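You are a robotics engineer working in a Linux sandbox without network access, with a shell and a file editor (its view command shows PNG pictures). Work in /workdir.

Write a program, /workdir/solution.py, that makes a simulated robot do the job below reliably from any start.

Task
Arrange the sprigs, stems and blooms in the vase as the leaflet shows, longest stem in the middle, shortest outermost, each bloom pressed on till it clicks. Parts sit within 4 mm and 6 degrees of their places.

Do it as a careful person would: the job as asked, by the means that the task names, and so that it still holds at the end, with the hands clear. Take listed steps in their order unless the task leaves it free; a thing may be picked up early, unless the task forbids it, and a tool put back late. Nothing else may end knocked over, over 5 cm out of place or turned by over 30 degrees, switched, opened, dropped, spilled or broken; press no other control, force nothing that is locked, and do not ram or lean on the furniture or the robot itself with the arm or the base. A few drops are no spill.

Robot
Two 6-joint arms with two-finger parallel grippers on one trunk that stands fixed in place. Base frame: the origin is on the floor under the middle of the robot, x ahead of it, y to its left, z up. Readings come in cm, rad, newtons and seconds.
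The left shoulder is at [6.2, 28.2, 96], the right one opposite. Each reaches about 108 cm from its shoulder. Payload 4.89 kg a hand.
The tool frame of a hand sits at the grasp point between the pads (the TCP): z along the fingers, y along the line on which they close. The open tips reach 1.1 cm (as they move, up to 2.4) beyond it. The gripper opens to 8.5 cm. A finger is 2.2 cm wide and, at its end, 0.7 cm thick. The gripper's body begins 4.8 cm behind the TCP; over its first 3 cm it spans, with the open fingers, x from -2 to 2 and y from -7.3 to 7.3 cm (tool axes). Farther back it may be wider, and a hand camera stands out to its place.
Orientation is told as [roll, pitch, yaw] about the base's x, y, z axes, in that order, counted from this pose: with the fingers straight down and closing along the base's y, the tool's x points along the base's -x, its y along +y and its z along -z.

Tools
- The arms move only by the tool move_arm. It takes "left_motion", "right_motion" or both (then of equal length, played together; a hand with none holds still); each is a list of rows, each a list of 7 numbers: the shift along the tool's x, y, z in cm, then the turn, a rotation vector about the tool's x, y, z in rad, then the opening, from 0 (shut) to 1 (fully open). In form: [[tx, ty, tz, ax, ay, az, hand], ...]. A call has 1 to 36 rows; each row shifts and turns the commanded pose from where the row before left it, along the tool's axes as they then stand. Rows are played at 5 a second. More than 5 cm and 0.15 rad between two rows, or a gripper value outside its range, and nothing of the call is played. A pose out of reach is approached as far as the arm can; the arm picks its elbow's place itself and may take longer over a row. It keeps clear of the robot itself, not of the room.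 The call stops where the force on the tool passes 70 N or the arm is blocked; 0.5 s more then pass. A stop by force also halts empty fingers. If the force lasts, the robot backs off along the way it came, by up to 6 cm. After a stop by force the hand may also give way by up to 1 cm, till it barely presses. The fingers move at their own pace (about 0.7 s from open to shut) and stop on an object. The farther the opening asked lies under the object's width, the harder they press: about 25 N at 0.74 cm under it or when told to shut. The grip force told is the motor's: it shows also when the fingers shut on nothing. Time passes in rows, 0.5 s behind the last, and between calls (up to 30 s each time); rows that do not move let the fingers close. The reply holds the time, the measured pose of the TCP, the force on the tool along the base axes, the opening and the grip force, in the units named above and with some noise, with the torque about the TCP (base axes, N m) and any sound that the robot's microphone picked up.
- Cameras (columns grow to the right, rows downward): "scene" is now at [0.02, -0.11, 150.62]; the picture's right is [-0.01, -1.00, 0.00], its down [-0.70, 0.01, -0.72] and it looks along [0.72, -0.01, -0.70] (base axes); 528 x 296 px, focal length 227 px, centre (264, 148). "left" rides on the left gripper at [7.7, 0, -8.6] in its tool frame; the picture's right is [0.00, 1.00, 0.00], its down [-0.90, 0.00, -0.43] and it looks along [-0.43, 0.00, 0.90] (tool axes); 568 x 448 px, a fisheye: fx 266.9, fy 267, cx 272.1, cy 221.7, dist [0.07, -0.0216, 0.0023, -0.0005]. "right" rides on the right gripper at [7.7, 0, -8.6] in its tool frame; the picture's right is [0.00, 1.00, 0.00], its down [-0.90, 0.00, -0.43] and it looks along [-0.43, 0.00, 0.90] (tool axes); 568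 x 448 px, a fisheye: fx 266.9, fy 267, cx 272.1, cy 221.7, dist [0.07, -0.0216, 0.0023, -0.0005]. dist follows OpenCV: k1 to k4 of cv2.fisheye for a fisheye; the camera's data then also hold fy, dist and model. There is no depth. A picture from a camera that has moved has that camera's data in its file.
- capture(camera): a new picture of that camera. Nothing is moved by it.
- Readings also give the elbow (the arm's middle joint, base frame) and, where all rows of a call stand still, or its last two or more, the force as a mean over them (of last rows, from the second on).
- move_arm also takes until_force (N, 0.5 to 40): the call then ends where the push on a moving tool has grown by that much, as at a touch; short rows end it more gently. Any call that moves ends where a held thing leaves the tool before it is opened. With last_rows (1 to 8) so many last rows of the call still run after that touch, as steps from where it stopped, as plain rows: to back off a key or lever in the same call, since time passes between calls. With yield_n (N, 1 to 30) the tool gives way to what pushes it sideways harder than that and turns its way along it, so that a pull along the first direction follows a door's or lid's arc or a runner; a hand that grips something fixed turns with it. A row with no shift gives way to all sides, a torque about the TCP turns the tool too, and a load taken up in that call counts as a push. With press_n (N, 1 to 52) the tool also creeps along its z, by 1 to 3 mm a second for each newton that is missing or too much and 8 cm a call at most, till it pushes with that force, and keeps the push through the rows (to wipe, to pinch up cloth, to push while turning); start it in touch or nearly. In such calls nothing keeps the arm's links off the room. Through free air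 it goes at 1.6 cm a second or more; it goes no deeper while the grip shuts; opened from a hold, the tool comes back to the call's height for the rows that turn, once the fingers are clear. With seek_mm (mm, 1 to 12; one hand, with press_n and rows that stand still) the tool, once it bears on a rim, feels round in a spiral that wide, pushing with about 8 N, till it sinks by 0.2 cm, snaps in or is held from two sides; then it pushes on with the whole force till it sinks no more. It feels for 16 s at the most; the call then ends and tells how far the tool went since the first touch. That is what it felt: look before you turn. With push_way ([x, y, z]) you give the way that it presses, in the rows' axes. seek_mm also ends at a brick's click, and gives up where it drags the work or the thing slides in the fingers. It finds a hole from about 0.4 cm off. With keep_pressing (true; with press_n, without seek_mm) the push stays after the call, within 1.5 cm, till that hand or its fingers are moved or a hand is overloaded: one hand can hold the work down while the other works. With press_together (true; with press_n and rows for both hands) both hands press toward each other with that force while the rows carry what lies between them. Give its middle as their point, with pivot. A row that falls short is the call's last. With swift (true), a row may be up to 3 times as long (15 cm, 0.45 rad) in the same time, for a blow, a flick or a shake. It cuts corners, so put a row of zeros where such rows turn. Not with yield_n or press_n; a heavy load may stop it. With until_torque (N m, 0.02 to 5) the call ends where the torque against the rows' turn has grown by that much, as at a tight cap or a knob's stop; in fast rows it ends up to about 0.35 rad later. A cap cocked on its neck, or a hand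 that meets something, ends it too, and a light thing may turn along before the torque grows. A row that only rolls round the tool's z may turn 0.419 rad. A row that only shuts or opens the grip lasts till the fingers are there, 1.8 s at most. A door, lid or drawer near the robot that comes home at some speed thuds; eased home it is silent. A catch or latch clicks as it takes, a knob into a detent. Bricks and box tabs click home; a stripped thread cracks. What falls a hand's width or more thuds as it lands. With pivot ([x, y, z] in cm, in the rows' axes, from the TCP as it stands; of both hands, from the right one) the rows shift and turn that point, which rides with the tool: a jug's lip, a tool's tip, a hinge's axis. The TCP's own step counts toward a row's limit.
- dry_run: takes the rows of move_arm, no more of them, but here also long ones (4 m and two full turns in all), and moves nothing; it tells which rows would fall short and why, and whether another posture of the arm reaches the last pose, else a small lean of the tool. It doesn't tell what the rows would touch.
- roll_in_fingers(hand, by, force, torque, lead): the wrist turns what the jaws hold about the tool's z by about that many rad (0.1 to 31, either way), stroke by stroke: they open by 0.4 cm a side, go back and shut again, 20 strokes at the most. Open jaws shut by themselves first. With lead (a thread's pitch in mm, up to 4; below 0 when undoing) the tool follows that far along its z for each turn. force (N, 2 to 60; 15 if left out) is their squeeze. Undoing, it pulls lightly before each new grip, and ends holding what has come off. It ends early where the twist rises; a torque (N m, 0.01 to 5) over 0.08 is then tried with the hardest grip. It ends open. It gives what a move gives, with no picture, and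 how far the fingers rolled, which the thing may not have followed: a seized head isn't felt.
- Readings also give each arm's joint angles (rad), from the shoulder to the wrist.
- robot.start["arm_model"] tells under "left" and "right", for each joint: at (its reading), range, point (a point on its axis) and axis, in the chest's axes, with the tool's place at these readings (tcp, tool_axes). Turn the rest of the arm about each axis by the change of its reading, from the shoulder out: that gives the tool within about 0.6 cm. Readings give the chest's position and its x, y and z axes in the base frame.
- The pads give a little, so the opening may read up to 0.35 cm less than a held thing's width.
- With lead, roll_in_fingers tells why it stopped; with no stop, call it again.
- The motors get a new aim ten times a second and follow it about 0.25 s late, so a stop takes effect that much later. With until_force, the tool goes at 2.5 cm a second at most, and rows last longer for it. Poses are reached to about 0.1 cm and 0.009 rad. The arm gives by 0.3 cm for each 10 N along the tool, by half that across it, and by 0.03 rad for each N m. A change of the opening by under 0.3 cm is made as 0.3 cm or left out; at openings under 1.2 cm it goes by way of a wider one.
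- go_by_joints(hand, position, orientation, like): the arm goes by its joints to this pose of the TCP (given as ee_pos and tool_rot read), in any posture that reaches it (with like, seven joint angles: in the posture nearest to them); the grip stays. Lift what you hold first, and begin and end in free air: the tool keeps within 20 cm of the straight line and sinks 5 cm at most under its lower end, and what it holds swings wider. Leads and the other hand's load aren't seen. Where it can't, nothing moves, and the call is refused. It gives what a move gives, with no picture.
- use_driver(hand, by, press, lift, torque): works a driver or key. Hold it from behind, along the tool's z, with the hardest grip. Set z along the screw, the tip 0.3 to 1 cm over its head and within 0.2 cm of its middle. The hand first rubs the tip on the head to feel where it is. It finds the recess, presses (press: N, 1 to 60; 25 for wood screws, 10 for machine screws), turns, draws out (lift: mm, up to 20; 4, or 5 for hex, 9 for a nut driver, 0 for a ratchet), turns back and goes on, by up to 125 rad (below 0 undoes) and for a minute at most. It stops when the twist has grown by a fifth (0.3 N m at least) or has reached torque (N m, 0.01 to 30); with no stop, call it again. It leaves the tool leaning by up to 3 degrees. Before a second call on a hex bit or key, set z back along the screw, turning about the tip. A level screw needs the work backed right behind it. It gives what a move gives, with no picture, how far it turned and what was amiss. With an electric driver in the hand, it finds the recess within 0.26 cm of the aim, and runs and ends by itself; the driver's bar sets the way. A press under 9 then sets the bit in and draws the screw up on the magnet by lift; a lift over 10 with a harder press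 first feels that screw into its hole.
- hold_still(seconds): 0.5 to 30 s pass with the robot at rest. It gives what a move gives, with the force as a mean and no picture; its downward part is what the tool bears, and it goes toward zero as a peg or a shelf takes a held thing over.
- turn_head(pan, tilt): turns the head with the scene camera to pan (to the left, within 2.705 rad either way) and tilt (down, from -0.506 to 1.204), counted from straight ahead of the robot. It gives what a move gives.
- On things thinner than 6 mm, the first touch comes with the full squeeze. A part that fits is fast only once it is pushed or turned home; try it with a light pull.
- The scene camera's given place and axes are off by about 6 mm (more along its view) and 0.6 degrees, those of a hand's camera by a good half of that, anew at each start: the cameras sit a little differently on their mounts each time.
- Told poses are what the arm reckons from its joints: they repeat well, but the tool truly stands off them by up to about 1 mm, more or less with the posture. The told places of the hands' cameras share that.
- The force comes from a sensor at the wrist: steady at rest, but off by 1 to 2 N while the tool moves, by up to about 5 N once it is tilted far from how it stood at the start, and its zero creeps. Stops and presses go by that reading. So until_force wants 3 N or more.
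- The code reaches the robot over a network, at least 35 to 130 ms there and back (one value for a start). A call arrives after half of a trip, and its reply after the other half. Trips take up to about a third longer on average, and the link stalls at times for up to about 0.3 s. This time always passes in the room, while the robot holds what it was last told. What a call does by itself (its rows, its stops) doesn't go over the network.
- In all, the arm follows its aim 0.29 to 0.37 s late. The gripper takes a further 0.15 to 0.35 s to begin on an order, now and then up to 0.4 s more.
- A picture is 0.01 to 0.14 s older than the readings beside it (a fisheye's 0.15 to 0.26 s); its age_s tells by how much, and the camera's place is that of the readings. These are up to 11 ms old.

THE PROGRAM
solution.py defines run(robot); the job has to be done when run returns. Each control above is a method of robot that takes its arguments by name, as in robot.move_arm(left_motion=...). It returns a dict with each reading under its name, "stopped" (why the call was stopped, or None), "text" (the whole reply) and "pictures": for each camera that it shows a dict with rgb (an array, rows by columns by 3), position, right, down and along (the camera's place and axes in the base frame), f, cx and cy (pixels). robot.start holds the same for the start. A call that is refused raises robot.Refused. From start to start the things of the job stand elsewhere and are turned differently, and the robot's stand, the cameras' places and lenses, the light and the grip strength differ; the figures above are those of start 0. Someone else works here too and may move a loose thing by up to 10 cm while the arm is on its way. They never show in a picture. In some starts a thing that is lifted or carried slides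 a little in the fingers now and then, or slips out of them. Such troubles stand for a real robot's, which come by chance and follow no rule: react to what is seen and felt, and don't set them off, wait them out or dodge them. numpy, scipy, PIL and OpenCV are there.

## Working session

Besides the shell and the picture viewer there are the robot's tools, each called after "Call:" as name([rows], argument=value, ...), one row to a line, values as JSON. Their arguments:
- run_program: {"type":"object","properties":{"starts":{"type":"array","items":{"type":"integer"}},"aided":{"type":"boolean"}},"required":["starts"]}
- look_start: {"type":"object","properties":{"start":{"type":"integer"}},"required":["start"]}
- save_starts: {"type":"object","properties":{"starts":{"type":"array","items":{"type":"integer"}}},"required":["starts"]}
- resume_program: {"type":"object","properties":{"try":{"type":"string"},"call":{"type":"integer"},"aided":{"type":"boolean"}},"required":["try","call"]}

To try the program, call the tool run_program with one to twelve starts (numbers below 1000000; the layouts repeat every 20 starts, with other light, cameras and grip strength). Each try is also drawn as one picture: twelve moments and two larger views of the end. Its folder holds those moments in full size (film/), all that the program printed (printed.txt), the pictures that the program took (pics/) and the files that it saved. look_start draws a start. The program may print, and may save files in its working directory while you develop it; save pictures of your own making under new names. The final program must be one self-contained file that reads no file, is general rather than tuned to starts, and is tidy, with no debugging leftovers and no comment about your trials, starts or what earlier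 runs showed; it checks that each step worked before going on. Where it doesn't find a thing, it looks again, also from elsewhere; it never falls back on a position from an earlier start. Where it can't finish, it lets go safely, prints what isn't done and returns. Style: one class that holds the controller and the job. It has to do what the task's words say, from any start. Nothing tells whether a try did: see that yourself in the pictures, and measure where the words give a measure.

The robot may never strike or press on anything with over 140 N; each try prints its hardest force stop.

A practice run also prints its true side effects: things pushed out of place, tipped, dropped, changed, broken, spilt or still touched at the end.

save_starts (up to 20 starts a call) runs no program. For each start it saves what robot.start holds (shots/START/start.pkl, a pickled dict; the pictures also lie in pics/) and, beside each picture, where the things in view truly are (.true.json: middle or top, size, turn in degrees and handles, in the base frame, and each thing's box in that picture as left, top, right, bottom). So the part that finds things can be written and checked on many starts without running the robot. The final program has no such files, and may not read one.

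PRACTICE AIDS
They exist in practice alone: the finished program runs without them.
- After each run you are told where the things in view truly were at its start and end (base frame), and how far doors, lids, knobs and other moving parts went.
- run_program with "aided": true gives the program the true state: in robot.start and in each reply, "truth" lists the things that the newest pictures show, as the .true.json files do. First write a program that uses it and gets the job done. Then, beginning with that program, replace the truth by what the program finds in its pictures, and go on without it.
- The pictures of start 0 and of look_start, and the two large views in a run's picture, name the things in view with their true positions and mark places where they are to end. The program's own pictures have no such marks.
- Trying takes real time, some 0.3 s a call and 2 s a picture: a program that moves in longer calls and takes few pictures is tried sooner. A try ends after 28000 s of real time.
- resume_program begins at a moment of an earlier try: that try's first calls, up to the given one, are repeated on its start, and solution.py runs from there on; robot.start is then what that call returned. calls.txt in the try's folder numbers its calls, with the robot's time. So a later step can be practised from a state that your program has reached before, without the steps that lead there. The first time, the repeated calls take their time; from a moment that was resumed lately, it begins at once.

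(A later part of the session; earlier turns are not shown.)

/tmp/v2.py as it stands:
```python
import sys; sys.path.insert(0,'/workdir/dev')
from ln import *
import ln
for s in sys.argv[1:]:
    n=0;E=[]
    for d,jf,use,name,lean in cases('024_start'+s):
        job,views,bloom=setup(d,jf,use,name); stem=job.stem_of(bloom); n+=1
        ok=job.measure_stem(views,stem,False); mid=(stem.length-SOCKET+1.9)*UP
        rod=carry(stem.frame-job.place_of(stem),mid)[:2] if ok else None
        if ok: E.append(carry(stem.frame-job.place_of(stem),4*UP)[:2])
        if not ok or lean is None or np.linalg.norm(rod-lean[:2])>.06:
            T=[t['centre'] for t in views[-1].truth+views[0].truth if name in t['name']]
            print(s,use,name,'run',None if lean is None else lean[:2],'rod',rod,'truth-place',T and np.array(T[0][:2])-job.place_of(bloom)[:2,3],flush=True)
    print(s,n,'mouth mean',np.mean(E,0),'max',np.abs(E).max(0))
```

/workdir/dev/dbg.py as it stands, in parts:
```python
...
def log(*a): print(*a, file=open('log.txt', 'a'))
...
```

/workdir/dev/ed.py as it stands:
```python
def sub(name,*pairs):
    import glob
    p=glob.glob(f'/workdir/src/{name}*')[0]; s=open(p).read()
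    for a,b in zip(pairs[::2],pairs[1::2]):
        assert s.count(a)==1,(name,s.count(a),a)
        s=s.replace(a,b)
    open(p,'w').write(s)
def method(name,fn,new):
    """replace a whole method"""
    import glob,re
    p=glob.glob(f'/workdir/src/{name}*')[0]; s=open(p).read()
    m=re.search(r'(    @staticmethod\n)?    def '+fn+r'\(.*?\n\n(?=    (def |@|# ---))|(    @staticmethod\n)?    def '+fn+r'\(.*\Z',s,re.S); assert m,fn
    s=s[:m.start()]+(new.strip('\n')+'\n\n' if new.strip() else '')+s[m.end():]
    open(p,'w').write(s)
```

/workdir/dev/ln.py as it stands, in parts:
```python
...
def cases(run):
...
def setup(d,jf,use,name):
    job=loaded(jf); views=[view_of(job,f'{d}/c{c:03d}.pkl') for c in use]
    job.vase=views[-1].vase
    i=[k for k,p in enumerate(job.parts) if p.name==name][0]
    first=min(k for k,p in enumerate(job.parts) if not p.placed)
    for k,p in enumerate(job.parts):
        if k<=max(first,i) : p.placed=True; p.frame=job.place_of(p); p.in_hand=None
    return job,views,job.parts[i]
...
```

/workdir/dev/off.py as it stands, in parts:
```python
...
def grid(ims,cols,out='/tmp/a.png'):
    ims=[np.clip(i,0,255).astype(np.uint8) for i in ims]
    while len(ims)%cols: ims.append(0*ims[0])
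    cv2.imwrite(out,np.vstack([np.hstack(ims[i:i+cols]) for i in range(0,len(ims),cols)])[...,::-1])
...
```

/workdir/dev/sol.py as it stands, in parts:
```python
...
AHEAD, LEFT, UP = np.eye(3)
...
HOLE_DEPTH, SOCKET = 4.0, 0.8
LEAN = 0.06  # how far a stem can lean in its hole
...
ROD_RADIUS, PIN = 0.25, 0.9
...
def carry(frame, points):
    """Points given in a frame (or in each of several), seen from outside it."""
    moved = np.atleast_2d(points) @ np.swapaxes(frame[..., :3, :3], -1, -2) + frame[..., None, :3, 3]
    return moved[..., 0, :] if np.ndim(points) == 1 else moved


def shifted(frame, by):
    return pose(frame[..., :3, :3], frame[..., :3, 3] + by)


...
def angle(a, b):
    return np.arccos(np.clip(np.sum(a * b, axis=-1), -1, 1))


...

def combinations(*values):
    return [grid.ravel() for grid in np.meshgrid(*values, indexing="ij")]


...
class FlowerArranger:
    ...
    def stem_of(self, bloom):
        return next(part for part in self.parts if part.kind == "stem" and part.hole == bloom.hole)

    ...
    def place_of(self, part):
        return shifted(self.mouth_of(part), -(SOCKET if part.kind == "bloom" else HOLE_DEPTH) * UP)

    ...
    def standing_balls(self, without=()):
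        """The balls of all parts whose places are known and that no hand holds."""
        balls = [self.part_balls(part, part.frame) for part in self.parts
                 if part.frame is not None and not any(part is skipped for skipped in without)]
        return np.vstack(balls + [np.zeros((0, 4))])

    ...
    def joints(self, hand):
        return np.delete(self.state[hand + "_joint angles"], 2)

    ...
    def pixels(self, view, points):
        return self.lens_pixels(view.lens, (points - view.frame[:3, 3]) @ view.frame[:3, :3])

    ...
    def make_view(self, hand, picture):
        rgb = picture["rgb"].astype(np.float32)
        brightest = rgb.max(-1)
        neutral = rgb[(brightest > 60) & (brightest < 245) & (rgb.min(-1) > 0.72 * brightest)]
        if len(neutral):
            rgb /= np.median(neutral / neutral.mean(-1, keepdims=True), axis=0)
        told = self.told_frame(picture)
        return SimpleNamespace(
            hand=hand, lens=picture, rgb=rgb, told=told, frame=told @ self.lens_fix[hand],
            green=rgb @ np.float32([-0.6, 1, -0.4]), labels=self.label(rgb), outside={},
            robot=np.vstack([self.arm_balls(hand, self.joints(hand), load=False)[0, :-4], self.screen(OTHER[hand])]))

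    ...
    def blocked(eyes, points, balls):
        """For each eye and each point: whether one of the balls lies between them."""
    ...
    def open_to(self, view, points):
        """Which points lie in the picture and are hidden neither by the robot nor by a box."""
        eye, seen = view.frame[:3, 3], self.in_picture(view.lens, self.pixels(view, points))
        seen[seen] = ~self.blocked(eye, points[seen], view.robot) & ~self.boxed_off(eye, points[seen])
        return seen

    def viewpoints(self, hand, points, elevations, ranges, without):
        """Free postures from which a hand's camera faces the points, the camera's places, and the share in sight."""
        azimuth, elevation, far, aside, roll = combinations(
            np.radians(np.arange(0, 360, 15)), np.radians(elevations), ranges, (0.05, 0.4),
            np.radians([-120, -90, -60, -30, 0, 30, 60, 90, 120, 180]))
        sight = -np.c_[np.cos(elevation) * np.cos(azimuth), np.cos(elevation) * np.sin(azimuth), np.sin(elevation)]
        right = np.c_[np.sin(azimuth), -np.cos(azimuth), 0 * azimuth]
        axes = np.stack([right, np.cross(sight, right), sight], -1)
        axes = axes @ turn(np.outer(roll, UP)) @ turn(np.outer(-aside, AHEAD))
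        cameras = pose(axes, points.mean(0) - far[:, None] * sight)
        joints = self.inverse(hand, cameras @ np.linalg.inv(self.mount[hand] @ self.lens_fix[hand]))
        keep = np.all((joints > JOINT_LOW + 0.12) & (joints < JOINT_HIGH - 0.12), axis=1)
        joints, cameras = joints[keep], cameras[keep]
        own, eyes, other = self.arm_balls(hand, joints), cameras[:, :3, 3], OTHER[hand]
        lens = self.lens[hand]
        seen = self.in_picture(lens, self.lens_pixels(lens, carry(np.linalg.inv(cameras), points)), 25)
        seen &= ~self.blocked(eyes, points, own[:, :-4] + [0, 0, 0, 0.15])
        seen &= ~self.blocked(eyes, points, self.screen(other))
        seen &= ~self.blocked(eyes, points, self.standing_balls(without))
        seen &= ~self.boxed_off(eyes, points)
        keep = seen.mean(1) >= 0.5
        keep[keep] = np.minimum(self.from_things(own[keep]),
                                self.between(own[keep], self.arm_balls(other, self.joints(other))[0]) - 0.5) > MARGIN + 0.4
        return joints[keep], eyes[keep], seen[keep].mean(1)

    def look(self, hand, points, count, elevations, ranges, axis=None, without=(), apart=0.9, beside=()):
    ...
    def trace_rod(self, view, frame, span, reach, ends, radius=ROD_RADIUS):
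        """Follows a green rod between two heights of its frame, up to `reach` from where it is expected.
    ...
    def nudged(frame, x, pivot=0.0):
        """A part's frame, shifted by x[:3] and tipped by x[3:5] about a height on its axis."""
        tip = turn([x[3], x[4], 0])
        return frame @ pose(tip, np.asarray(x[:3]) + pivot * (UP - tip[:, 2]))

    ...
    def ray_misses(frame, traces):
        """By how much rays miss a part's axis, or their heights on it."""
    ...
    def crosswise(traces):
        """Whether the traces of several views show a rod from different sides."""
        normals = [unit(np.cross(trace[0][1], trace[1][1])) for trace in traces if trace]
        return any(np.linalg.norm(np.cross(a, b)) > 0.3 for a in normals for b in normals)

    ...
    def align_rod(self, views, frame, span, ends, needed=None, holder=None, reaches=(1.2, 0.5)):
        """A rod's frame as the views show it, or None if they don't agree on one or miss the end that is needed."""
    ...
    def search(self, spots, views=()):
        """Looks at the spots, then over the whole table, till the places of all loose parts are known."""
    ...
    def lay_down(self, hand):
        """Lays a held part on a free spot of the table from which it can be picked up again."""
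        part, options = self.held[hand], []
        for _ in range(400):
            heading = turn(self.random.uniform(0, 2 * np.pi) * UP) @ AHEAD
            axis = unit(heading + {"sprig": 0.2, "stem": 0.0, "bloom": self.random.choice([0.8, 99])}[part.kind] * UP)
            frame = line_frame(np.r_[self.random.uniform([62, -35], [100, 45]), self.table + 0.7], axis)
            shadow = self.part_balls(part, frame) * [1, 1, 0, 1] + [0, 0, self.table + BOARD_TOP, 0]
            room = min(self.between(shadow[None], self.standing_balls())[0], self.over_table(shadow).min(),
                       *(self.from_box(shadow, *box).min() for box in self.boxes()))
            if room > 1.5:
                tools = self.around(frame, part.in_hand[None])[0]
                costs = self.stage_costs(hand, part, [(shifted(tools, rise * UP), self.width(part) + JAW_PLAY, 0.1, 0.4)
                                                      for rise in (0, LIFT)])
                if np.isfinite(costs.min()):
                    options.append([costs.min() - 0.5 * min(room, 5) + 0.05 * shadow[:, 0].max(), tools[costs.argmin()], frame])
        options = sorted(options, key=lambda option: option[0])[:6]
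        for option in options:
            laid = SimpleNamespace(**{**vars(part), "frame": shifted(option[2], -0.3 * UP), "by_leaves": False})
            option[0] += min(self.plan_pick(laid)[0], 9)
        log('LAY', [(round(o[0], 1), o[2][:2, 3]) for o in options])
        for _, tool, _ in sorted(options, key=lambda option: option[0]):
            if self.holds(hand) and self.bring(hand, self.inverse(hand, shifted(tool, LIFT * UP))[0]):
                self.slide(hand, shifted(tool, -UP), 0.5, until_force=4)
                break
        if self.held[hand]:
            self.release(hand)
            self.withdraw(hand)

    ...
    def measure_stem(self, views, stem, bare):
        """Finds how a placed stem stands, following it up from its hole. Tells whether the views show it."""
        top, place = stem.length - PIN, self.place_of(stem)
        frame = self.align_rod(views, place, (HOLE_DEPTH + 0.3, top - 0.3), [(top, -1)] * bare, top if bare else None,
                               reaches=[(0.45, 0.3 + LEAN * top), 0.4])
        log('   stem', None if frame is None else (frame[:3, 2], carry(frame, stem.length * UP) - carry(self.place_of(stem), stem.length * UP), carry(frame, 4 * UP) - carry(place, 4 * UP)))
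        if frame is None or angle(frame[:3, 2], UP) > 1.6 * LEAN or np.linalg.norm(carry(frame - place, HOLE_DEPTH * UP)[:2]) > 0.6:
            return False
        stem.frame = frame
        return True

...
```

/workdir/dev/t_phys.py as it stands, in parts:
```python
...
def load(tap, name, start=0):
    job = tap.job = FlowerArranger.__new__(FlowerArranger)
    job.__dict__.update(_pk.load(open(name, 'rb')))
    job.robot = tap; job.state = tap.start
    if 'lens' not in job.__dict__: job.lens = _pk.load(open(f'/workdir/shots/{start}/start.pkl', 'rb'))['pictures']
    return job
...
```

```bash
cd /workdir; cat > /tmp/v4.py <<'EOF'
import sys; sys.path.insert(0,'/workdir/dev')
from ln import *
ims=[]
for s,caps,name in ((30,[499,501,503,505],'orange'),(33,[172,174],'pink'),(33,[516,518],'orange'),(34,[685,687,689,691],'purple')):
    d=f'/workdir/runs/024_start{s}'
    jobs=sorted(glob.glob(d+'/job*.pkl'),key=lambda f:int(re.search(r'job(\d+)',f)[1]))
    jf=[j for j in jobs if int(re.search(r'job(\d+)',j)[1])<=caps[-1]][-1]
    job,views,bloom=setup(d,jf,caps,name); stem=job.stem_of(bloom); top=stem.length-PIN
    tr0=job.trace_rod
    def tr1(*a,**k):
        r=tr0(*a,**k); print('  ',a[3],[x[1] for x in r]); return r
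    job.trace_rod=tr1
    print(s,name,job.measure_stem(views,stem,True))
    for v in views:
        im=cv2.resize(v.rgb.clip(0,255).astype(np.uint8),None,fx=2,fy=2,interpolation=cv2.INTER_CUBIC)
        for p in job.pixels(v,carry(stem.frame,np.outer(np.arange(4,stem.length-.9,1.),UP))): cv2.circle(im,tuple((p*2+.5).astype(int)),1,(255,0,255),-1)
        c=(job.pixels(v,carry(stem.frame,(stem.length-4)*UP))*2).astype(int); x=np.clip(c[0]-200,0,1136-400); y=np.clip(c[1]-200,0,896-400)
        ims.append(im[y:y+400,x:x+400])
grid(ims,4)
EOF
python3 /tmp/v4.py
```

```text
   (0.45, 1.284) [None, None, 16.400000000000002]
   (0.45, 1.284) [None, None, 16.400000000000002]
   (0.45, 1.284) [None, None, 16.400000000000002]
   (0.45, 1.284) [None, None, 16.400000000000002]
   0.4 [None, None, 16.400000000000002]
   0.4 [None, None]
   0.4 [None, None, 16.400000000000002]
   0.4 [None, None, 16.400000000000002]
30 orange False
   (0.45, 0.9239999999999999) [None, None, 10.4]
   (0.45, 0.9239999999999999) []
33 pink False
   (0.45, 1.284) [None, None, 16.400000000000002]
   (0.45, 1.284) [None, None, 16.400000000000002]
   0.4 [None, None]
   0.4 [None, None]
33 orange False
   (0.45, 1.1039999999999999) [None, None, 13.4]
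   (0.45, 1.1039999999999999) [None, None]
   (0.45, 1.1039999999999999) [None, None, 13.4]
   (0.45, 1.1039999999999999) [None, None, 13.4]
   0.4 [None, None, 13.4]
   0.4 [None, None]
   0.4 [None, None, 13.4]
   0.4 [None, None, 13.4]
34 purple False
```

View /tmp/a.png

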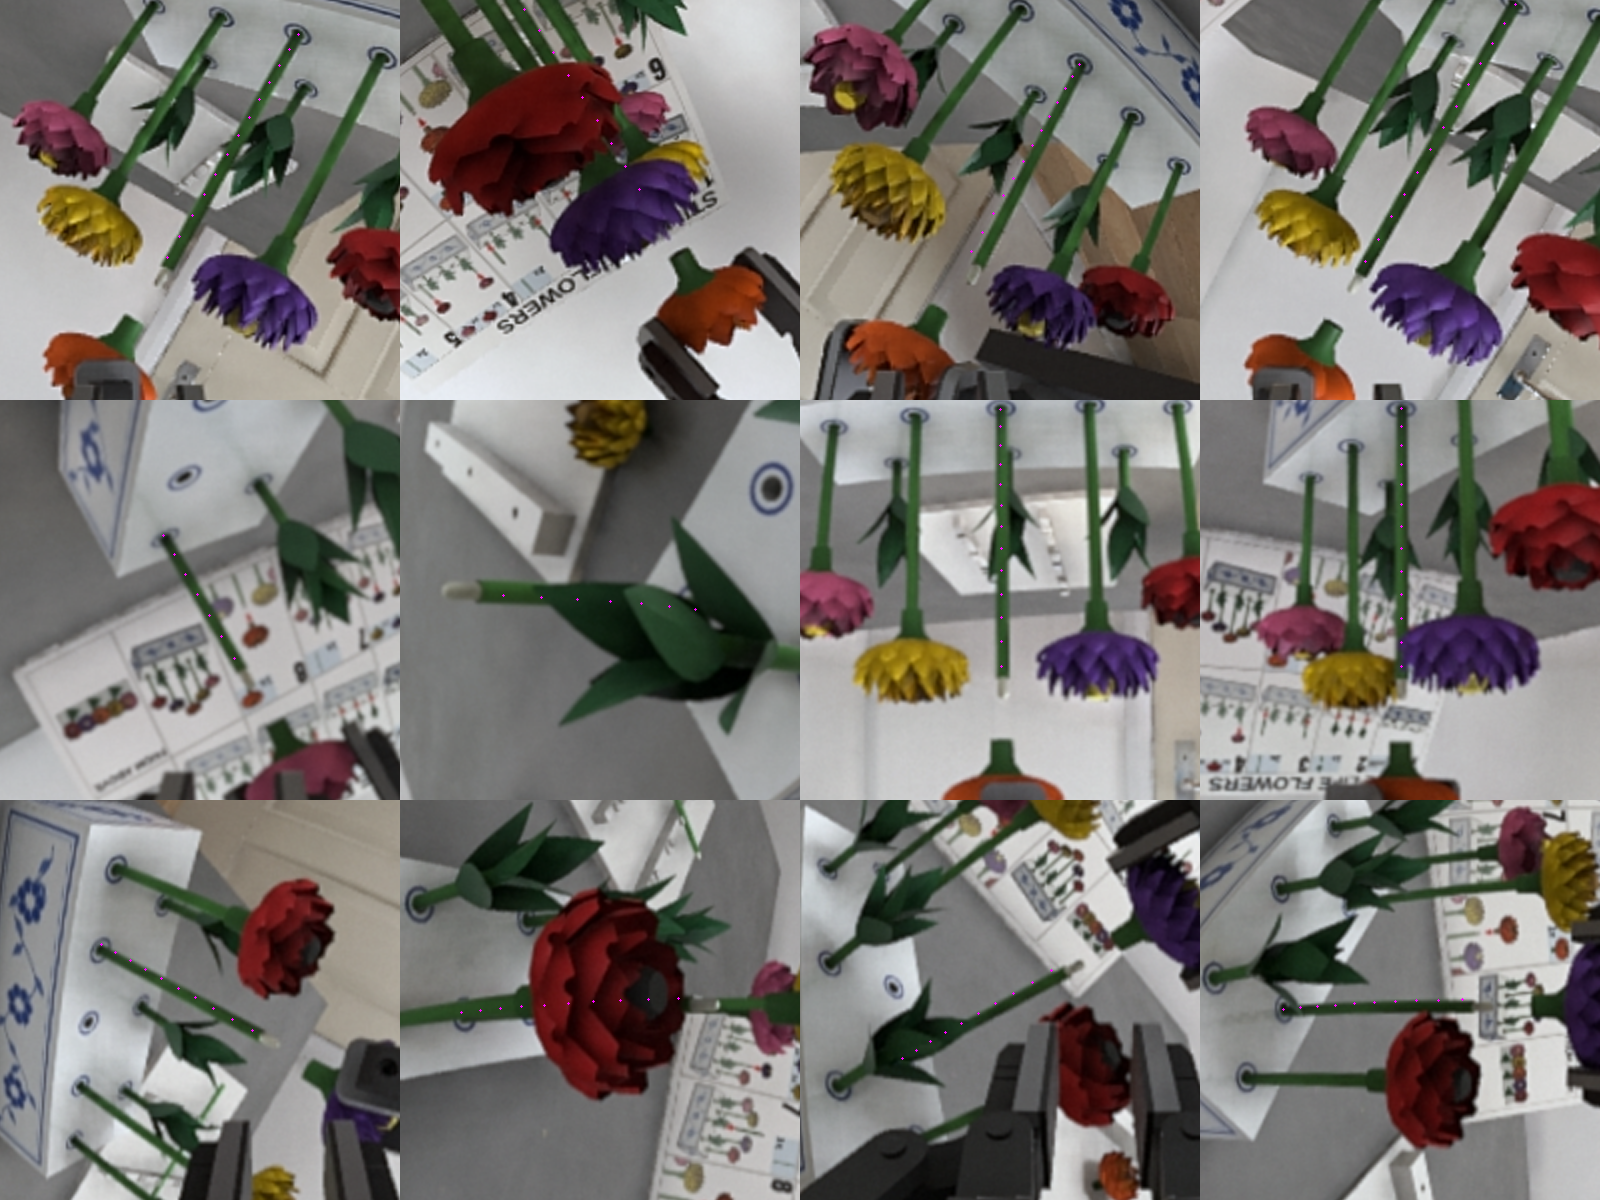

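```bash
cd /workdir; cat > /tmp/e1.py <<'EOF'
import sys; sys.path.insert(0,'/workdir/dev')
from ed import *
sub('80','''        frame = self.align_rod(views, place, (HOLE_DEPTH + 0.3, top - 0.3), [(top, -1)] * bare, top if bare else None,
                               reaches=[(0.45, 0.3 + LEAN * top), 0.4])
''','''        others = self.standing_balls([part for part in self.parts if part.hole == stem.hole])
        views = [changed(view, screens=np.vstack([view.screens, others])) for view in views]
        frame = self.align_rod(views, place, (HOLE_DEPTH + 0.3, top - 0.3), [(top, -1)] * bare, top if bare else None,
                               reaches=[(0.45, 0.3 + LEAN * top), 0.5])
''',
'''SimpleNamespace(**{**vars(part), "frame": shifted(option[2], -0.3 * UP), "by_leaves": False})''',
'''changed(part, frame=shifted(option[2], -0.3 * UP), by_leaves=False)''')
sub('00','''def combinations(''','''def changed(thing, **values):
    return SimpleNamespace(**{**vars(thing), **values})


def combinations(''')
sub('30','robot=np.vstack(','screens=np.vstack(','view.robot)','view.screens)',
'''        return joints[keep], eyes[keep], seen[keep].mean(1)
''','''        joints, eyes, seen = joints[keep], eyes[keep], seen[keep]
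        cluttered = self.blocked(eyes, 2 * points - eyes[:, None], self.standing_balls(without) + [0, 0, 0, 0.4])
        return joints, eyes, (seen * (1 - 0.4 * cluttered)).mean(1)
''',
'and the share in sight."""','and how clear its sight is."""')
EOF
python3 /tmp/e1.py; grep -n "\.robot\b" src/*.py | grep -v "self.robot"; python3 /tmp/v4.py | grep -v "^  "; (python3 /tmp/v3.py 21 23 24 25 27 28 > /tmp/o1 2>&1 &  sleep 3; python3 /tmp/v3.py 29 30 33 34 35 37 > /tmp/o2 2>&1; wait); cat /tmp/o1 /tmp/o2 | cut -c1-130 | grep -E "None|new-old \[.*0\.(0[5-9]|[1-9])[0-9 .-]*\] "
```

```text
30 orange False
33 pink True
33 orange True
34 purple True
21 [256, 258, 260, 262] red old [-0.08 -0.05 -0.03] new-old [ 0.03 -0.05 -0.  ] HOVER right 0.33466811377485245
23 [259, 262] red old [-0.05 -0.05  0.  ] new-old None  False 0.63
23 [376, 378] yellow old [-0.08  0.13 -0.06] new-old [ 0.   -0.07 -0.01]  False -0.03
23 [431, 433] purple old None new-old [ 0.08  0.15 -0.15] HOVER left 0.2755222737701639
23 [431, 433, 435, 437] purple old [ 0.63  1.09 -0.55] new-old [-0.43 -0.72  0.27] HOVER left 0.2755222737701639
23 [441, 443, 445, 447] purple old [ 0.07  0.08 -0.12] new-old [ 0.12  0.22 -0.1 ]  False -0.15
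23 [597, 599] orange old None new-old None  False 0.5
24 [443, 445] purple old [ 0.01 -0.02 -0.06] new-old [ 0.05 -0.01 -0.04]  False 0.39
24 [531, 533] orange old [-0.01  0.38  0.09] new-old [ 0.03  0.05 -0.03]  False 0.62
25 [505, 507] orange old None new-old [ 0.47 -0.26 -0.01]  False 0.43
28 [356, 358] yellow old None new-old None  False 0.55
30 [225, 227] red old [ 0.02  0.06 -0.  ] new-old [-0.06 -0.04 -0.04]  False 0.7
30 [402, 404] purple old [ 0.02  0.09 -0.14] new-old [-0.    0.01  0.12]  False 0.37
30 [499, 501] orange old None new-old None  False 0.5
30 [499, 501, 503, 505] orange old [-0.16 -0.54 -0.01] new-old None  False 0.5
33 [347, 349] yellow old None new-old [-0.26  0.23  0.01]  False 0.43
34 [685, 687, 689, 691] purple old [ 0.01 -0.3  -0.05] new-old [ 0.   -0.06  0.01]  False 0.49
37 [362, 364] yellow old [-0.09  0.32 -0.03] new-old None  False 0.49
```

```bash
cd /workdir; (python3 /tmp/v2.py 21 23 25 27 28 > /tmp/o1 2>&1 &  sleep 3; python3 /tmp/v2.py 29 30 33 34 35 37 > /tmp/o2 2>&1; wait); cat /tmp/o1 /tmp/o2
```

```text
21 [495, 497] orange run [ 1.46 -0.17] rod [ 0.16 -0.86] truth-place [ 0.28 -0.84]
21 [579, 581] orange run [1.22 0.18] rod [ 0.04 -0.14] truth-place [ 0.08 -0.14]
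21 [619, 621] orange run [ 1.35 -0.04] rod [-0.08 -0.42] truth-place [-0.02 -0.44]
21 [675, 677, 680, 682] pink run None rod None truth-place [ 0.09 -0.08]
21 [715, 717] orange run [1.24 0.06] rod [-0.02 -0.26] truth-place [ 0.08 -0.24]
21 39 mouth mean [ 0.02 -0.07] max [0.15 0.15]
23 [680, 682] yellow run [1.53 0.15] rod [-0.06  0.04] truth-place [-0.12 -0.01]
23 [706, 708] yellow run [0.02 0.26] rod [0.   0.18] truth-place [-0.02  0.09]
23 [736, 739] yellow run [-0.62  1.23] rod [0.01 0.13] truth-place [-0.02  0.09]
23 [752, 754] yellow run [-1.14  1.99] rod [-0.08  0.17] truth-place [-0.12 -0.01]
23 [762, 764] yellow run [-0.93  1.14] rod [ 0.07 -0.58] truth-place [-0.02 -0.71]
23 [773, 775] yellow run [-1.43  0.94] rod [ 0.01 -0.56] truth-place [-0.02 -0.71]
23 [783, 785] yellow run [-1.14  1.88] rod [ 0.28 -0.56] truth-place [ 0.18 -0.61]
23 [804, 806] pink run [-0.06 -0.16] rod [-0.07 -0.24] truth-place [-0.1  -0.21]
23 [812, 814] yellow run [-0.47  2.65] rod [ 0.19 -0.5 ] truth-place [ 0.18 -0.61]
23 [824, 826, 829, 831] yellow run [-0.83  2.15] rod [ 0.26 -0.45] truth-place [ 0.18 -0.61]
23 [840, 842] yellow run [-0.72  1.19] rod [ 0.26 -0.49] truth-place [ 0.18 -0.61]
23 [850, 852] yellow run [-1.24  2.02] rod [ 0.2  -0.45] truth-place [ 0.18 -0.61]
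23 [862, 864] yellow run [-1.22  1.94] rod [ 0.29 -0.63] truth-place [ 0.18 -0.61]
23 [870, 872] orange run [-0.21 -0.  ] rod [-0.15 -0.03] truth-place [-0.14 -0.22]
23 43 mouth mean [-0.04 -0.02] max [0.17 0.14]
25 [598, 600] red run [-0.02 -0.07] rod [-0.36 -0.07] truth-place [-0.13 -0.07]
25 22 mouth mean [-0.04 -0.09] max [0.11 0.15]
27 [221, 223] pink run [-0.25  0.53] rod [0.03 0.53] truth-place [-0.08  0.62]
27 [435, 437] purple run [0.06 0.02] rod [0.05 0.1 ] truth-place [0.13 0.12]
27 [498, 500] purple run [-0.35  0.22] rod [-0.31  0.42] truth-place [-0.21  0.52]
27 [531, 533] purple run [ 0.06 -0.03] rod [0.06 0.05] truth-place [0.09 0.12]
27 23 mouth mean [-0.04  0.02] max [0.12 0.14]
28 [496, 498] orange run [-0.44 -0.42] rod [-0.5  -0.45] truth-place [-0.63 -0.45]
28 [508, 510] orange run [0.22 0.14] rod [0.23 0.22] truth-place [0.07 0.25]
28 [541, 543] yellow run [ 0.1  -0.07] rod [-0.03 -0.08] truth-place [-0.17 -0.01]
28 [651, 653] orange run [0.25 0.23] rod [0.19 0.16] truth-place [0.07 0.15]
28 37 mouth mean [ 0.05 -0.06] max [0.14 0.18]
29 10 mouth mean [-0.03 -0.01] max [0.15 0.11]
30 [417, 419] purple run [-0.62  0.27] rod [-0.76  0.3 ] truth-place [-0.59  0.2 ]
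30 [431, 433] purple run [ 0.62 -0.84] rod [ 0.11 -0.02] truth-place [ 0.11 -0.1 ]
30 [542, 544] pink run [0.07 0.05] rod [0.1  0.13] truth-place [ 0.06 -0.03]
30 [581, 583] orange run [0.21 0.12] rod [0.12 0.12] truth-place [0.15 0.07]
30 [619, 621] purple run [-0.    0.44] rod [-0.14  0.47] truth-place [-0.05  0.31]
30 [661, 663] purple run [ 0.11 -0.21] rod [ 0.05 -0.22] truth-place [ 0.05 -0.29]
30 30 mouth mean [-0.02 -0.02] max [0.13 0.17]
33 [228, 230, 233, 235] red run [-0.1   0.08] rod [-0.02  0.03] truth-place [-0.1   0.07]
33 [595, 597] orange run [0.48 0.17] rod [0.43 0.13] truth-place [0.38 0.15]
33 [606, 608] orange run [-0.2  -0.54] rod [-0.13 -0.44] truth-place [-0.22 -0.45]
33 [634, 636] orange run [-0.28 -0.54] rod [-0.28 -0.47] truth-place [-0.32 -0.45]
33 [647, 649] pink run [-0.13 -0.12] rod [-0.23 -0.2 ] truth-place [-0.12  0.03]
33 [663, 665] orange run [-0.3  -0.66] rod [-0.27 -0.6 ] truth-place [-0.32 -0.45]
33 [702, 704] orange run [-0.08 -0.25] rod [-0.11 -0.11] truth-place [-0.22  0.05]
33 37 mouth mean [-0.05 -0.02] max [0.13 0.18]
34 15 mouth mean [-0.03 -0.01] max [0.23 0.19]
35 [546, 548] yellow run [-0.44  0.2 ] rod [-0.4   0.14] truth-place [-0.27  0.11]
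35 [568, 570] orange run [-0.11 -0.05] rod [-0.05 -0.07] truth-place [ 0.14 -0.07]
35 [581, 583] pink run [0.43 0.01] rod [ 0.31 -0.01] truth-place [0.21 0.  ]
35 [668, 670] yellow run [-1.85  0.5 ] rod [ 0.04 -0.02] truth-place [0.13 0.01]
35 [679, 681] yellow run [-2.    0.55] rod [-0.02  0.03] truth-place [0.23 0.01]
35 [724, 726] pink run [0.1  0.08] rod [0.18 0.05] truth-place [0.21 0.1 ]
35 [732, 734] yellow run [-2.05  1.14] rod [-0.39  0.16] truth-place [-0.27  0.21]
35 [818, 820] orange run [-0.01  0.04] rod [0.04 0.01] truth-place [0.24 0.03]
35 46 mouth mean [-0.02 -0.07] max [0.18 0.2 ]
37 [390, 392] yellow run [0.79 0.2 ] rod None truth-place [-0.02 -0.52]
37 [400, 402] yellow run [0.55 0.36] rod None truth-place [-0.22 -0.32]
37 27 mouth mean [ 0.01 -0.01] max [0.13 0.14]
```

```bash
cd /workdir; cat > /tmp/v5.py <<'EOF'
import sys; sys.path.insert(0,'/workdir/dev')
from ln import *
def align(self, views, frame, passes, ends, needed, mouth, w):
        for span,reach in passes:
            traces = [[(view.frame[:3, 3], *ray) for ray in self.trace_rod(view, frame, span, reach, ends)] for view in views]
            if not self.crosswise(traces): return None
            traces = sum(traces, [])
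            fit = least_squares(lambda x: np.r_[self.ray_misses(self.nudged(frame, x), traces), w*(carry(self.nudged(frame,x),4*UP)-mouth)[:2], 0.01 * x],
                                np.zeros(5), loss="soft_l1", f_scale=0.05)
            frame = self.nudged(frame, fit.x)
        agreed = np.abs(fit.fun[:-7]) < 0.2
        seen = needed is None or any(height == needed for (_, _, height), good in zip(traces, agreed) if good)
        return frame if seen and agreed.mean() > 0.85 else None
def variants(job,views,stem,bare):
    top,place=stem.length-PIN,job.place_of(stem); out={}
    for mask in ('none','nosprig'):
        others=job.standing_balls([p for p in job.parts if p.hole==stem.hole or mask=='none' or p.kind=='sprig'])
        vs=[changed(v,screens=np.vstack([v.screens,others])) for v in views]
        for fine in ('whole','upper'):
            for w in (0,.25):
                whole=(4.3,top-.3)
                f=align(job,vs,place,[(whole,(.45,.3+LEAN*top)),(whole if fine=='whole' else (top-5.6,top-.3),.5)],[(top,-1)]*bare,top if bare else None,carry(place,4*UP),w)
                out[mask,fine,w]=np.full(2,np.nan) if f is None or angle(f[:3,2],UP)>1.6*LEAN else carry(f-place,(stem.length+1.1*(not bare))*UP)[:2]
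    return out
R=[]
for s in sys.argv[1:]:
    rs=[]
    for d,jf,use,name,lean in cases('024_start'+s):
        job,views,bloom=setup(d,jf,use,name); stem=job.stem_of(bloom)
        T=[t['centre'] for t in views[-1].truth+views[0].truth if name in t['name']]
        if not T: continue
        t=np.array(T[0][:2])-job.place_of(bloom)[:2,3]
        rs.append({k:v-t for k,v in variants(job,views,stem,False).items()})
    off=np.nanmedian([r['none','whole',0] for r in rs],0)
    R+=[{k:v-off for k,v in r.items()} for r in rs]
pickle.dump(R,open('/tmp/R%s.pkl'%sys.argv[1],'wb'))
EOF
(python3 /tmp/v5.py 21 23 25 27 28 > /tmp/o1 2>&1 &  sleep 3; python3 /tmp/v5.py 29 30 33 34 35 37 > /tmp/o2 2>&1; wait); cat /tmp/o1 /tmp/o2; python3 - <<'EOF'
import pickle,numpy as np
R=pickle.load(open('/tmp/R21.pkl','rb'))+pickle.load(open('/tmp/R29.pkl','rb'))
for k in R[0]:
    e=np.linalg.norm([r[k] for r in R],axis=1); print(k,len(e),'none',np.isnan(e).sum(),'rms',np.sqrt(np.nanmean(e**2)).round(3),'worst',np.sort(e[np.isfinite(e)])[-6:].round(2))
EOF
```

```text
('none', 'whole', 0) 329 none 1 rms 0.11 worst [0.29 0.3  0.3  0.34 0.92 1.  ]
('none', 'whole', 0.25) 329 none 1 rms 0.103 worst [0.25 0.28 0.3  0.3  0.36 1.05]
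('none', 'upper', 0) 329 none 1 rms 0.117 worst [0.29 0.32 0.38 0.47 0.96 1.02]
('none', 'upper', 0.25) 329 none 1 rms 0.126 worst [0.28 0.33 0.34 0.64 1.01 1.1 ]
('nosprig', 'whole', 0) 329 none 1 rms 0.111 worst [0.29 0.3  0.3  0.34 0.94 1.03]
('nosprig', 'whole', 0.25) 329 none 1 rms 0.101 worst [0.25 0.25 0.28 0.3  0.36 1.02]
('nosprig', 'upper', 0) 329 none 3 rms 0.088 worst [0.21 0.24 0.29 0.32 0.38 0.47]
('nosprig', 'upper', 0.25) 329 none 3 rms 0.096 worst [0.28 0.28 0.3  0.33 0.34 0.64]
```

```bash
cd /workdir; cat > /tmp/e1.py <<'EOF'
import sys; sys.path.insert(0,'/workdir/dev')
from ed import *
sub('80','''[part for part in self.parts if part.hole == stem.hole])''','''[part for part in self.parts if part.hole == stem.hole or part.kind == "sprig"])''',
'''        frame = self.align_rod(views, place, (HOLE_DEPTH + 0.3, top - 0.3), [(top, -1)] * bare, top if bare else None,
                               reaches=[(0.45, 0.3 + LEAN * top), 0.5])
''','''        frame = self.align_rod(views, place, (HOLE_DEPTH + 0.3, top - 0.3), [], reaches=[(0.45, 0.3 + LEAN * top)])
        if frame is not None:
            frame = self.align_rod(views, frame, (top - 5.6, top - 0.3), [(top, -1)] * bare, top if bare else None, reaches=[0.5])
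''')
EOF
python3 /tmp/e1.py; python3 /tmp/v4.py | grep -v "^  "; for s in 21 28 33 30; do dev/sm.sh 024_start$s; done
```

```text
30 orange False
33 pink False
33 orange True
34 purple True

43 sprig: P1.2r A2 in LEFT@64
66 sprig: P1.7r A2 in
86 sprig: P0.0l P2.3r LAY P0.0l P2.0r LAY THUD@108 P10.8r Hinf HO A2 in
148 short: P2.7l Hinf HO A2 in
178 short: P3.0l Hinf HO A2 in
210 pink: P0.9r A2 0.51 L0.13
235 red: P1.3r A2x A4x APART A2 0.52 L0.10
279 medium: P4.1l Hinf HO A2 in
310 medium: P4.3l Hinf HO A2 in
343 yellow: P0.3l A2 0.63 L0.14
373 purple: P1.1r A2 0.41 L0.50 n L0.04
413 long: P4.6l Hinf HO A2 A2 A4 in
454 orange: P1.0l A2 0.51 NOCLICK PUSH0.7 L1.47 n TIP L0.63 n L0.12 | 533 pink L0.07 | 538 red L0.13 | 543 yellow L0.30 n L0.43 n TIP L0.18 | 577 purple L0.12 | 581 orange L1.23 n TIP L0.43 n TIP L1.35 n TIP L0.85 n TIP L0.46 | 682 pink L? | 686 red L0.06 | 690 yellow L0.13 | 694 purple L0.10 | 698 orange L0.49 n TIP L1.24 n TIP L0.84 n TIP L0.25 | 773 pink L0.12 | 777 red L0.01 | 782 yellow L0.10 | 786 purple L0.13 | 790 orange L0.30 n TIP L0.66 n L0.24 | 839 pink L0.12 | 845 red L0.05 | 849 yellow L0.13 | 853 purple L0.07 | 857 orange L0.26

44 sprig: P1.2r A2 in
63 sprig: P1.3r A2 in LEFT@84
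86 sprig: P5.4l A2 in LEFT@110
112 short: P2.6l Hinf HO A2 in
143 short: P2.9l Hinf HO A2 in
177 pink: P0.7r A2 0.54 L0.33 n L0.10
218 red: P0.6l A2 A2x A4 0.6 L0.13
254 medium: P2.8l LOST@259 P2.9l Hinf HO A2 in
311 medium: P3.8l Hinf HO A2 in
346 yellow: P0.2l A2 A4 0.55 L0.18
376 purple: P1.1r moved-purple@380 P1.1r A2 0.43 L0.56 n L0.18
425 long: P3.5l Hinf HO A2 in
457 orange: P1.0l A2 0.06 0.39 NOCLICK PUSH0.4 L0.61 n L0.26 | 514 pink L0.09 | 523 red L0.39 n L0.11 | 543 yellow L0.12 | 547 purple L0.21 | 551 orange L0.33 n L0.70 n L0.24 | 585 pink L0.09 | 589 red L0.15 | 593 yellow L0.03 | 597 purple L0.14 | 601 orange L0.34 n L0.70 n L0.22 | 637 pink L0.13 | 641 red L0.10 | 645 yellow L0.13 | 649 purple L0.17 | 653 orange L0.34 n L0.69 n L0.23 | 687 pink L0.11 | 691 red L0.13 | 695 yellow L0.21 | 699 purple L0.12 | 703 orange L0.30 n L0.69 n L0.16

43 sprig: P1.2r A2 in
62 sprig: P1.2r A2 in
82 sprig: P6.8r A2 in
103 short: P2.6l Hinf HO A2 in
134 short: P2.5l A2 A2 in
162 pink: P0.4r A2 0.49 L0.38 n L0.09
202 red: P0.3r A2 0.54 L0.13
235 medium: P3.0l LEFT@240 LOST@240 P3.0l Hinf HO A2 in
279 medium: P2.9l LEFT@285 LOST@285 P2.9l Hinf HO A2 in F0.4
337 yellow: P0.3r A2 A4 0.43 NOCLICK PUSH0.3 L0.63 n L0.35 n L0.34 n L0.31 n L0.29
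428 purple: P1.2r A2 0.44 L0.50 n L0.38 n L0.20
476 long: P3.0l Hinf HO A2 in
506 orange: P0.2l A2 0.58 L0.44 n L0.42 n L0.17 | 560 pink L0.13 | 564 red L0.01 | 568 yellow L0.51 n L0.04 | 582 purple L0.23 | 586 orange L0.50 n L0.51 n L0.58 n L0.44 n L0.61 | 649 pink L0.18 | 653 red L0.09 | 657 yellow L0.23 | 661 purple L0.25 | 665 orange L0.72 n L0.47 n L0.60 n L0.26 | 717 pink L0.14 | 721 red L0.02 | 725 yellow L0.08 | 729 purple L0.25 | 738 orange L0.08

50 sprig: P1.2l A2 in
69 sprig: P3.1l A2 in
91 sprig: P4.7l A2 in LEFT@109
111 short: P2.7l Hinf HO A2 in
142 short: P2.7l Hinf HO A2 in
176 pink: P0.6l A2 0.59 L0.45 n L0.10
216 red: P0.2r A2 0.7 L0.19
241 medium: P3.2l Hinf HO A2 in
273 medium: P2.9l Hinf HO A2 in F0.3
318 yellow: P0.2l A2 -0.02 -0.05 -0.03 -0.05 -0.01 -0.04 -0.04 A2 0.56 L0.69 n L0.25
392 purple: P0.3r A2 0.37 L0.68 n L1.04 n L0.56 n L0.13
457 long: P3.3l Hinf HO A2 in
489 orange: P1.1l A2 A4 0.5 L0.03 | 528 pink L0.45 n L0.09 | 548 red L0.03 | 552 yellow L0.22 | 556 purple L0.18 | 560 orange L0.46 n L0.47 n L0.24 | 596 pink L0.11 | 601 red L0.05 | 605 yellow L0.25 | 609 purple L0.38 n L0.44 n L0.11 | 637 orange L0.21 | 650 pink L0.05 | 655 red L0.11 | 659 yellow L0.26 | 663 purple L0.24 | 667 orange L0.24
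```

```bash
cd /workdir; cat > /tmp/v6.py <<'EOF'
import re,numpy as np,sys
np.set_printoptions(precision=2,suppress=True,floatmode='fixed',sign=' ')
for s in (21,23,25,27,28,29,30,33,34,35,37):
    L=open(f'/workdir/runs/024_start{s}/log.txt').read().split('\n'); prev=None;nud=None;tip=False;call=0
    for l in L:
        w=l.split()
        if len(w)>1 and w[1] in('move','capture'): call=int(w[0])
        if l.startswith('NUDGE'):
            v=[np.array(x.split(),float) for x in re.findall(r'\[([^\]]*)\]',l)]; nud=(w[1],v[0],v[1],call); tip=False; st=''
        if l.startswith('TIP'): tip=True
        if nud and 'until_force' in l and 'stopped' in l: st='STOP'
        if l.startswith('LEAN'):
            m=re.match(r'LEAN (\w+) (None|\[[^\]]*\])',l); lean=None if m[2]=='None' else np.array(m[2][1:-1].split(),float)[:2]
            t=re.search(r"bloom', \[([^\]]*)\], [-0-9.]+, (\d+)",l); pl=np.array(re.findall(r'\[([^\]]*)\]',l)[-1].split(),float)
            tl=np.array(t[1].split(','),float)[:2]-pl if t else None
            if nud and prev is not None and lean is not None and not tip and np.linalg.norm(prev)<1.1 and np.linalg.norm(lean)<1.1:
                way=nud[1][:2]; B=np.array([way,[-way[1],way[0]]])
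                print(s,nud[3],m[1][:3],nud[0][0],'way',way,'slant',f'{np.degrees(np.arcsin(nud[2][:2]@way)):4.0f}','before',B@prev,'after',B@lean,'tilt',t and t[2],st,'BAD'*int(np.linalg.norm(lean)>.28))
            prev=lean; nud=None
EOF
python3 /tmp/v6.py
```

```text
21 401 pur l way [ 0.78 -0.63] slant    3 before [-0.49  0.09] after [ 0.04  0.02] tilt 0  
21 517 ora l way [ 0.36 -0.93] slant   20 before [-0.63 -0.00] after [ 0.09 -0.08] tilt 0  
21 543 yel l way [ 0.02 -1.00] slant    3 before [-0.30 -0.01] after [ 0.40  0.16] tilt 2  BAD
21 809 ora l way [ 0.19 -0.98] slant    3 before [-0.66  0.07] after [ 0.21  0.11] tilt 1  
23 238 pin l way [ 0.15 -0.99] slant    3 before [-0.37  0.02] after [ 0.01  0.08] tilt 0  
23 410 yel r way [ 0.02  1.00] slant   20 before [-0.77 -0.01] after [ 0.06 -0.06] tilt 0  
23 469 pur l way [ 0.02  1.00] slant    3 before [-0.54  0.14] after [-0.64  0.05] tilt 2  BAD
23 482 pur l way [ 0.02  1.00] slant    3 before [-0.64  0.05] after [-0.57  0.07] tilt 2  BAD
23 496 pur l way [ 0.02  1.00] slant    3 before [-0.57  0.07] after [-0.57  0.07] tilt 2  BAD
23 506 pur l way [ 0.02  1.00] slant    3 before [-0.57  0.07] after [ 0.16  0.00] tilt 0  
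23 698 yel l way [-0.32  0.95] slant    3 before [-0.45 -0.19] after [ 0.24 -0.10] tilt 1  
25 214 pin l way [ 0.71 -0.70] slant    3 before [-0.28  0.00] after [ 0.11  0.07] tilt 1  
25 401 pur l way [ 0.97 -0.26] slant    3 before [-0.31 -0.00] after [ 0.32  0.10] tilt 1  BAD
25 412 pur r way [-0.96 -0.26] slant    3 before [-0.32  0.08] after [ 0.27  0.14] tilt 1  BAD
25 428 pur r way [ 0.70  0.71] slant    3 before [-0.30  0.01] after [ 0.42  0.24] tilt 2  BAD
25 443 pur r way [-0.26 -0.97] slant    3 before [-0.49 -0.01] after [ 0.10  0.08] tilt 0  
25 532 pin l way [-0.42 -0.91] slant    3 before [-0.46 -0.00] after [ 0.11  0.04] tilt 0  
27 223 pin l way [ 0.45 -0.89] slant    3 before [-0.58  0.02] after [ 0.14 -0.13] tilt 1  
27 263 red l way [ 0.60 -0.80] slant    3 before [-0.43  0.03] after [ 0.15 -0.07] tilt 1  
27 374 yel l way [ 0.92 -0.39] slant    3 before [-0.30  0.00] after [ 0.19 -0.02] tilt 1  
27 411 pur l way [-0.39 -0.92] slant    3 before [-0.38 -0.01] after [ 0.33 -0.06] tilt 1  BAD
27 426 pur r way [ 0.55  0.84] slant    3 before [-0.33 -0.00] after [ 0.05 -0.04] tilt 0  
27 500 pur l way [ 0.84 -0.55] slant    3 before [-0.41 -0.01] after [ 0.35  0.12] tilt 2  BAD
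27 537 ora l way [ 0.06  1.00] slant    3 before [-0.74  0.02] after [ 0.00 -0.02] tilt 0  
28 202 pin l way [ 0.03 -1.00] slant    3 before [-0.33  0.02] after [ 0.10  0.01] tilt 0  
28 413 pur l way [ 0.53 -0.85] slant    3 before [-0.56 -0.01] after [ 0.18  0.06] tilt 0  
28 498 ora r way [ 0.74  0.67] slant   20 before [-0.61 -0.02] after [ 0.26 -0.04] tilt 1  
28 523 red r way [ 0.14  0.99] slant   40 before [-0.39 -0.04] after [ 0.02 -0.11] tilt 0  
28 551 ora l way [-0.62 -0.79] slant    3 before [-0.33 -0.00] after [ 0.68 -0.14] tilt 2  BAD
28 561 ora r way [ 0.74  0.67] slant   20 before [-0.69  0.02] after [ 0.23 -0.07] tilt 1  
28 601 ora l way [-0.74 -0.67] slant    3 before [-0.34 -0.02] after [ 0.70  0.01] tilt 2  BAD
28 612 ora r way [ 0.74  0.67] slant   20 before [-0.70 -0.01] after [ 0.22 -0.04] tilt 1  
28 653 ora l way [-0.74 -0.67] slant    3 before [-0.34 -0.00] after [ 0.68  0.01] tilt 2  BAD
28 663 ora r way [ 0.74  0.67] slant   20 before [-0.68 -0.01] after [ 0.22 -0.05] tilt 1  
28 703 ora l way [-0.74 -0.67] slant    3 before [-0.30 -0.01] after [ 0.68  0.04] tilt 2  BAD
28 718 ora r way [ 0.74  0.67] slant   20 before [-0.68 -0.04] after [ 0.11 -0.11] tilt 0  
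30 203 pin r way [ 0.56  0.83] slant   20 before [-0.45 -0.01] after [ 0.07  0.08] tilt 0  
30 377 yel l way [ 0.41  0.91] slant    3 before [-0.68 -0.01] after [ 0.23  0.09] tilt 1  
30 419 pur l way [ 0.91 -0.41] slant    3 before [-0.67 -0.01] after [ 0.91 -0.51] tilt 0  BAD
30 433 pur l way [-0.59  0.81] slant    3 before [-1.05 -0.01] after [ 0.56 -0.01] tilt 2  BAD
30 447 pur l way [ 0.59 -0.81] slant    3 before [-0.56  0.01] after [ 0.07  0.11] tilt 0  
30 528 pin r way [ 0.07  1.00] slant   60 before [-0.43  0.13] after [ 0.05 -0.07] tilt 0  
30 560 ora l way [ 0.96  0.27] slant    3 before [-0.46 -0.04] after [-0.46  0.01] tilt 2  BAD
30 571 ora r way [ 0.96  0.27] slant    3 before [-0.46  0.01] after [ 0.23  0.06] tilt 0  
30 609 pur r way [ 0.70  0.72] slant    3 before [-0.38 -0.01] after [ 0.32  0.31] tilt 2  BAD
30 621 pur l way [ 0.10 -0.99] slant   59 before [-0.44  0.04] after [ 0.10  0.06] tilt 1  
33 189 pin l way [-0.76 -0.66] slant    3 before [-0.38 -0.03] after [ 0.09 -0.00] tilt 0  
33 381 yel l way [ 0.51 -0.86] slant    3 before [-0.63 -0.04] after [ 0.35  0.00] tilt 1  BAD
33 397 yel l way [-0.51  0.86] slant    3 before [-0.35 -0.00] after [ 0.30  0.16] tilt 1  BAD
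33 408 yel l way [ 0.87 -0.49] slant    3 before [-0.34  0.01] after [ 0.30 -0.07] tilt 1  BAD
33 418 yel l way [-0.77  0.63] slant    3 before [-0.31  0.02] after [ 0.29  0.02] tilt 1  BAD
33 454 pur r way [ 0.94  0.35] slant    3 before [-0.50 -0.00] after [-0.36  0.13] tilt 2  BAD
33 465 pur l way [ 1.00  0.01] slant    3 before [-0.38  0.00] after [ 0.20 -0.03] tilt 1  
33 533 ora r way [ 0.49  0.87] slant    3 before [-0.44  0.03] after [ 0.26 -0.34] tilt 2  BAD
33 544 ora l way [-0.98 -0.19] slant    3 before [-0.42  0.02] after [ 0.16 -0.06] tilt 0  
33 568 yel l way [ 0.35 -0.94] slant   60 before [-0.51 -0.07] after [ 0.03 -0.03] tilt 1  
33 586 ora r way [ 0.63  0.77] slant    3 before [-0.50 -0.02] after [ 0.43 -0.26] tilt 2  BAD
33 597 ora l way [-0.94 -0.35] slant    3 before [-0.51  0.01] after [ 0.38  0.44] tilt 2  BAD
33 608 ora r way [ 0.33  0.94] slant    3 before [-0.57  0.01] after [ 0.25 -0.37] tilt 2  BAD
33 621 ora l way [-0.98 -0.19] slant    3 before [-0.44 -0.03] after [ 0.38  0.48] tilt 2  BAD
33 665 ora r way [ 0.49  0.87] slant    3 before [-0.72 -0.06] after [ 0.28 -0.38] tilt 2  BAD
33 678 ora l way [-0.98 -0.19] slant    3 before [-0.47  0.03] after [ 0.40  0.44] tilt 2  BAD
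33 689 ora r way [ 0.49  0.87] slant    3 before [-0.60  0.02] after [-0.26 -0.05] tilt 0  
34 650 yel l way [-0.52 -0.85] slant    3 before [-0.67 -0.06] after [ 0.31 -0.05] tilt 2  BAD
34 661 yel r way [ 0.66  0.75] slant   20 before [-0.31 -0.01] after [ 0.20 -0.01] tilt 0  
34 705 pur l way [-0.93  0.36] slant    3 before [-0.80 -0.11] after [ 0.07  0.03] tilt 1  
34 772 ora l way [ 0.63 -0.78] slant    3 before [-0.78 -0.00] after [ 0.29 -0.00] tilt 1  BAD
34 783 ora l way [-0.63  0.78] slant    3 before [-0.29  0.00] after [ 0.05  0.08] tilt 1  
35 221 red l way [-0.88  0.48] slant    3 before [-0.35 -0.01] after [ 0.00  0.08] tilt 0  
35 330 yel l way [ 0.66 -0.75] slant    3 before [-0.57 -0.01] after [ 0.16 -0.20] tilt 1  
35 373 pur l way [ 1.00  0.02] slant    3 before [-0.40  0.02] after [-0.13 -0.03] tilt 0  
35 484 pin l way [ 0.78 -0.63] slant   61 before [-0.40  0.13] after [ 0.10 -0.11] tilt 0  
35 502 yel r way [ 0.48  0.88] slant    3 before [-0.29 -0.02] after [ 0.15  0.58] tilt 2  BAD
35 524 yel l way [ 0.78 -0.63] slant   61 before [-0.60  0.04] after [-0.43 -0.05] tilt 2  BAD
35 538 yel l way [ 0.88 -0.48] slant   40 before [-0.44  0.02] after [-0.48 -0.04] tilt 2  BAD
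35 548 yel l way [ 0.95 -0.32] slant   40 before [-0.48  0.05] after [-0.55 -0.07] tilt 2  BAD
35 630 yel l way [ 0.95 -0.32] slant   40 before [-0.59  0.00] after [-0.56 -0.05] tilt 2  BAD
35 643 yel r way [ 0.99 -0.15] slant   20 before [-0.56  0.05] after [-0.53  0.03] tilt 2  BAD
35 689 ora l way [ 0.99 -0.15] slant   20 before [-0.67  0.02] after [-0.71 -0.01] tilt 2  BAD
35 703 ora l way [ 0.99 -0.15] slant   20 before [-0.71 -0.01] after [-0.11 -0.04] tilt 0  
35 746 yel r way [ 0.99 -0.15] slant   20 before [-0.57 -0.00] after [-0.51  0.05] tilt 2  BAD
35 762 yel l way [ 0.99 -0.15] slant   20 before [-0.51  0.05] after [-0.06 -0.01] tilt 0  
35 780 ora r way [ 1.00  0.02] slant   20 before [-0.62  0.02] after [ 0.12 -0.00] tilt 0  
37 224 pin l way [ 0.63 -0.78] slant    3 before [-0.38 -0.03] after [-0.05 -0.22] tilt 1  
37 392 yel l way [-0.99 -0.16] slant    3 before [-0.81 -0.07] after [-0.60 -0.27] tilt 2  BAD
37 402 yel l way [-0.87 -0.49] slant    3 before [-0.65 -0.04] after [ 0.32  0.27] tilt 2  BAD
37 414 yel r way [ 0.36  0.93] slant   20 before [-0.42 -0.00] after [ 0.17  0.15] tilt 1  
37 451 pur r way [ 0.87  0.49] slant   20 before [-0.55  0.04] after [-0.09 -0.00] tilt 0  
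37 520 ora r way [ 0.87  0.49] slant   20 before [-0.45 -0.02] after [ 0.26 -0.48] tilt 2  BAD
37 554 pin r way [ 0.19  0.98] slant   60 before [-0.31 -0.04] after [ 0.29  0.11] tilt 2  BAD
37 569 pin l way [ 0.16 -0.99] slant    3 before [-0.31  0.00] after [ 0.21 -0.01] tilt 1  
37 619 ora r way [ 0.36  0.93] slant   20 before [-0.70  0.03] after [-0.02 -0.01] tilt 0  
```

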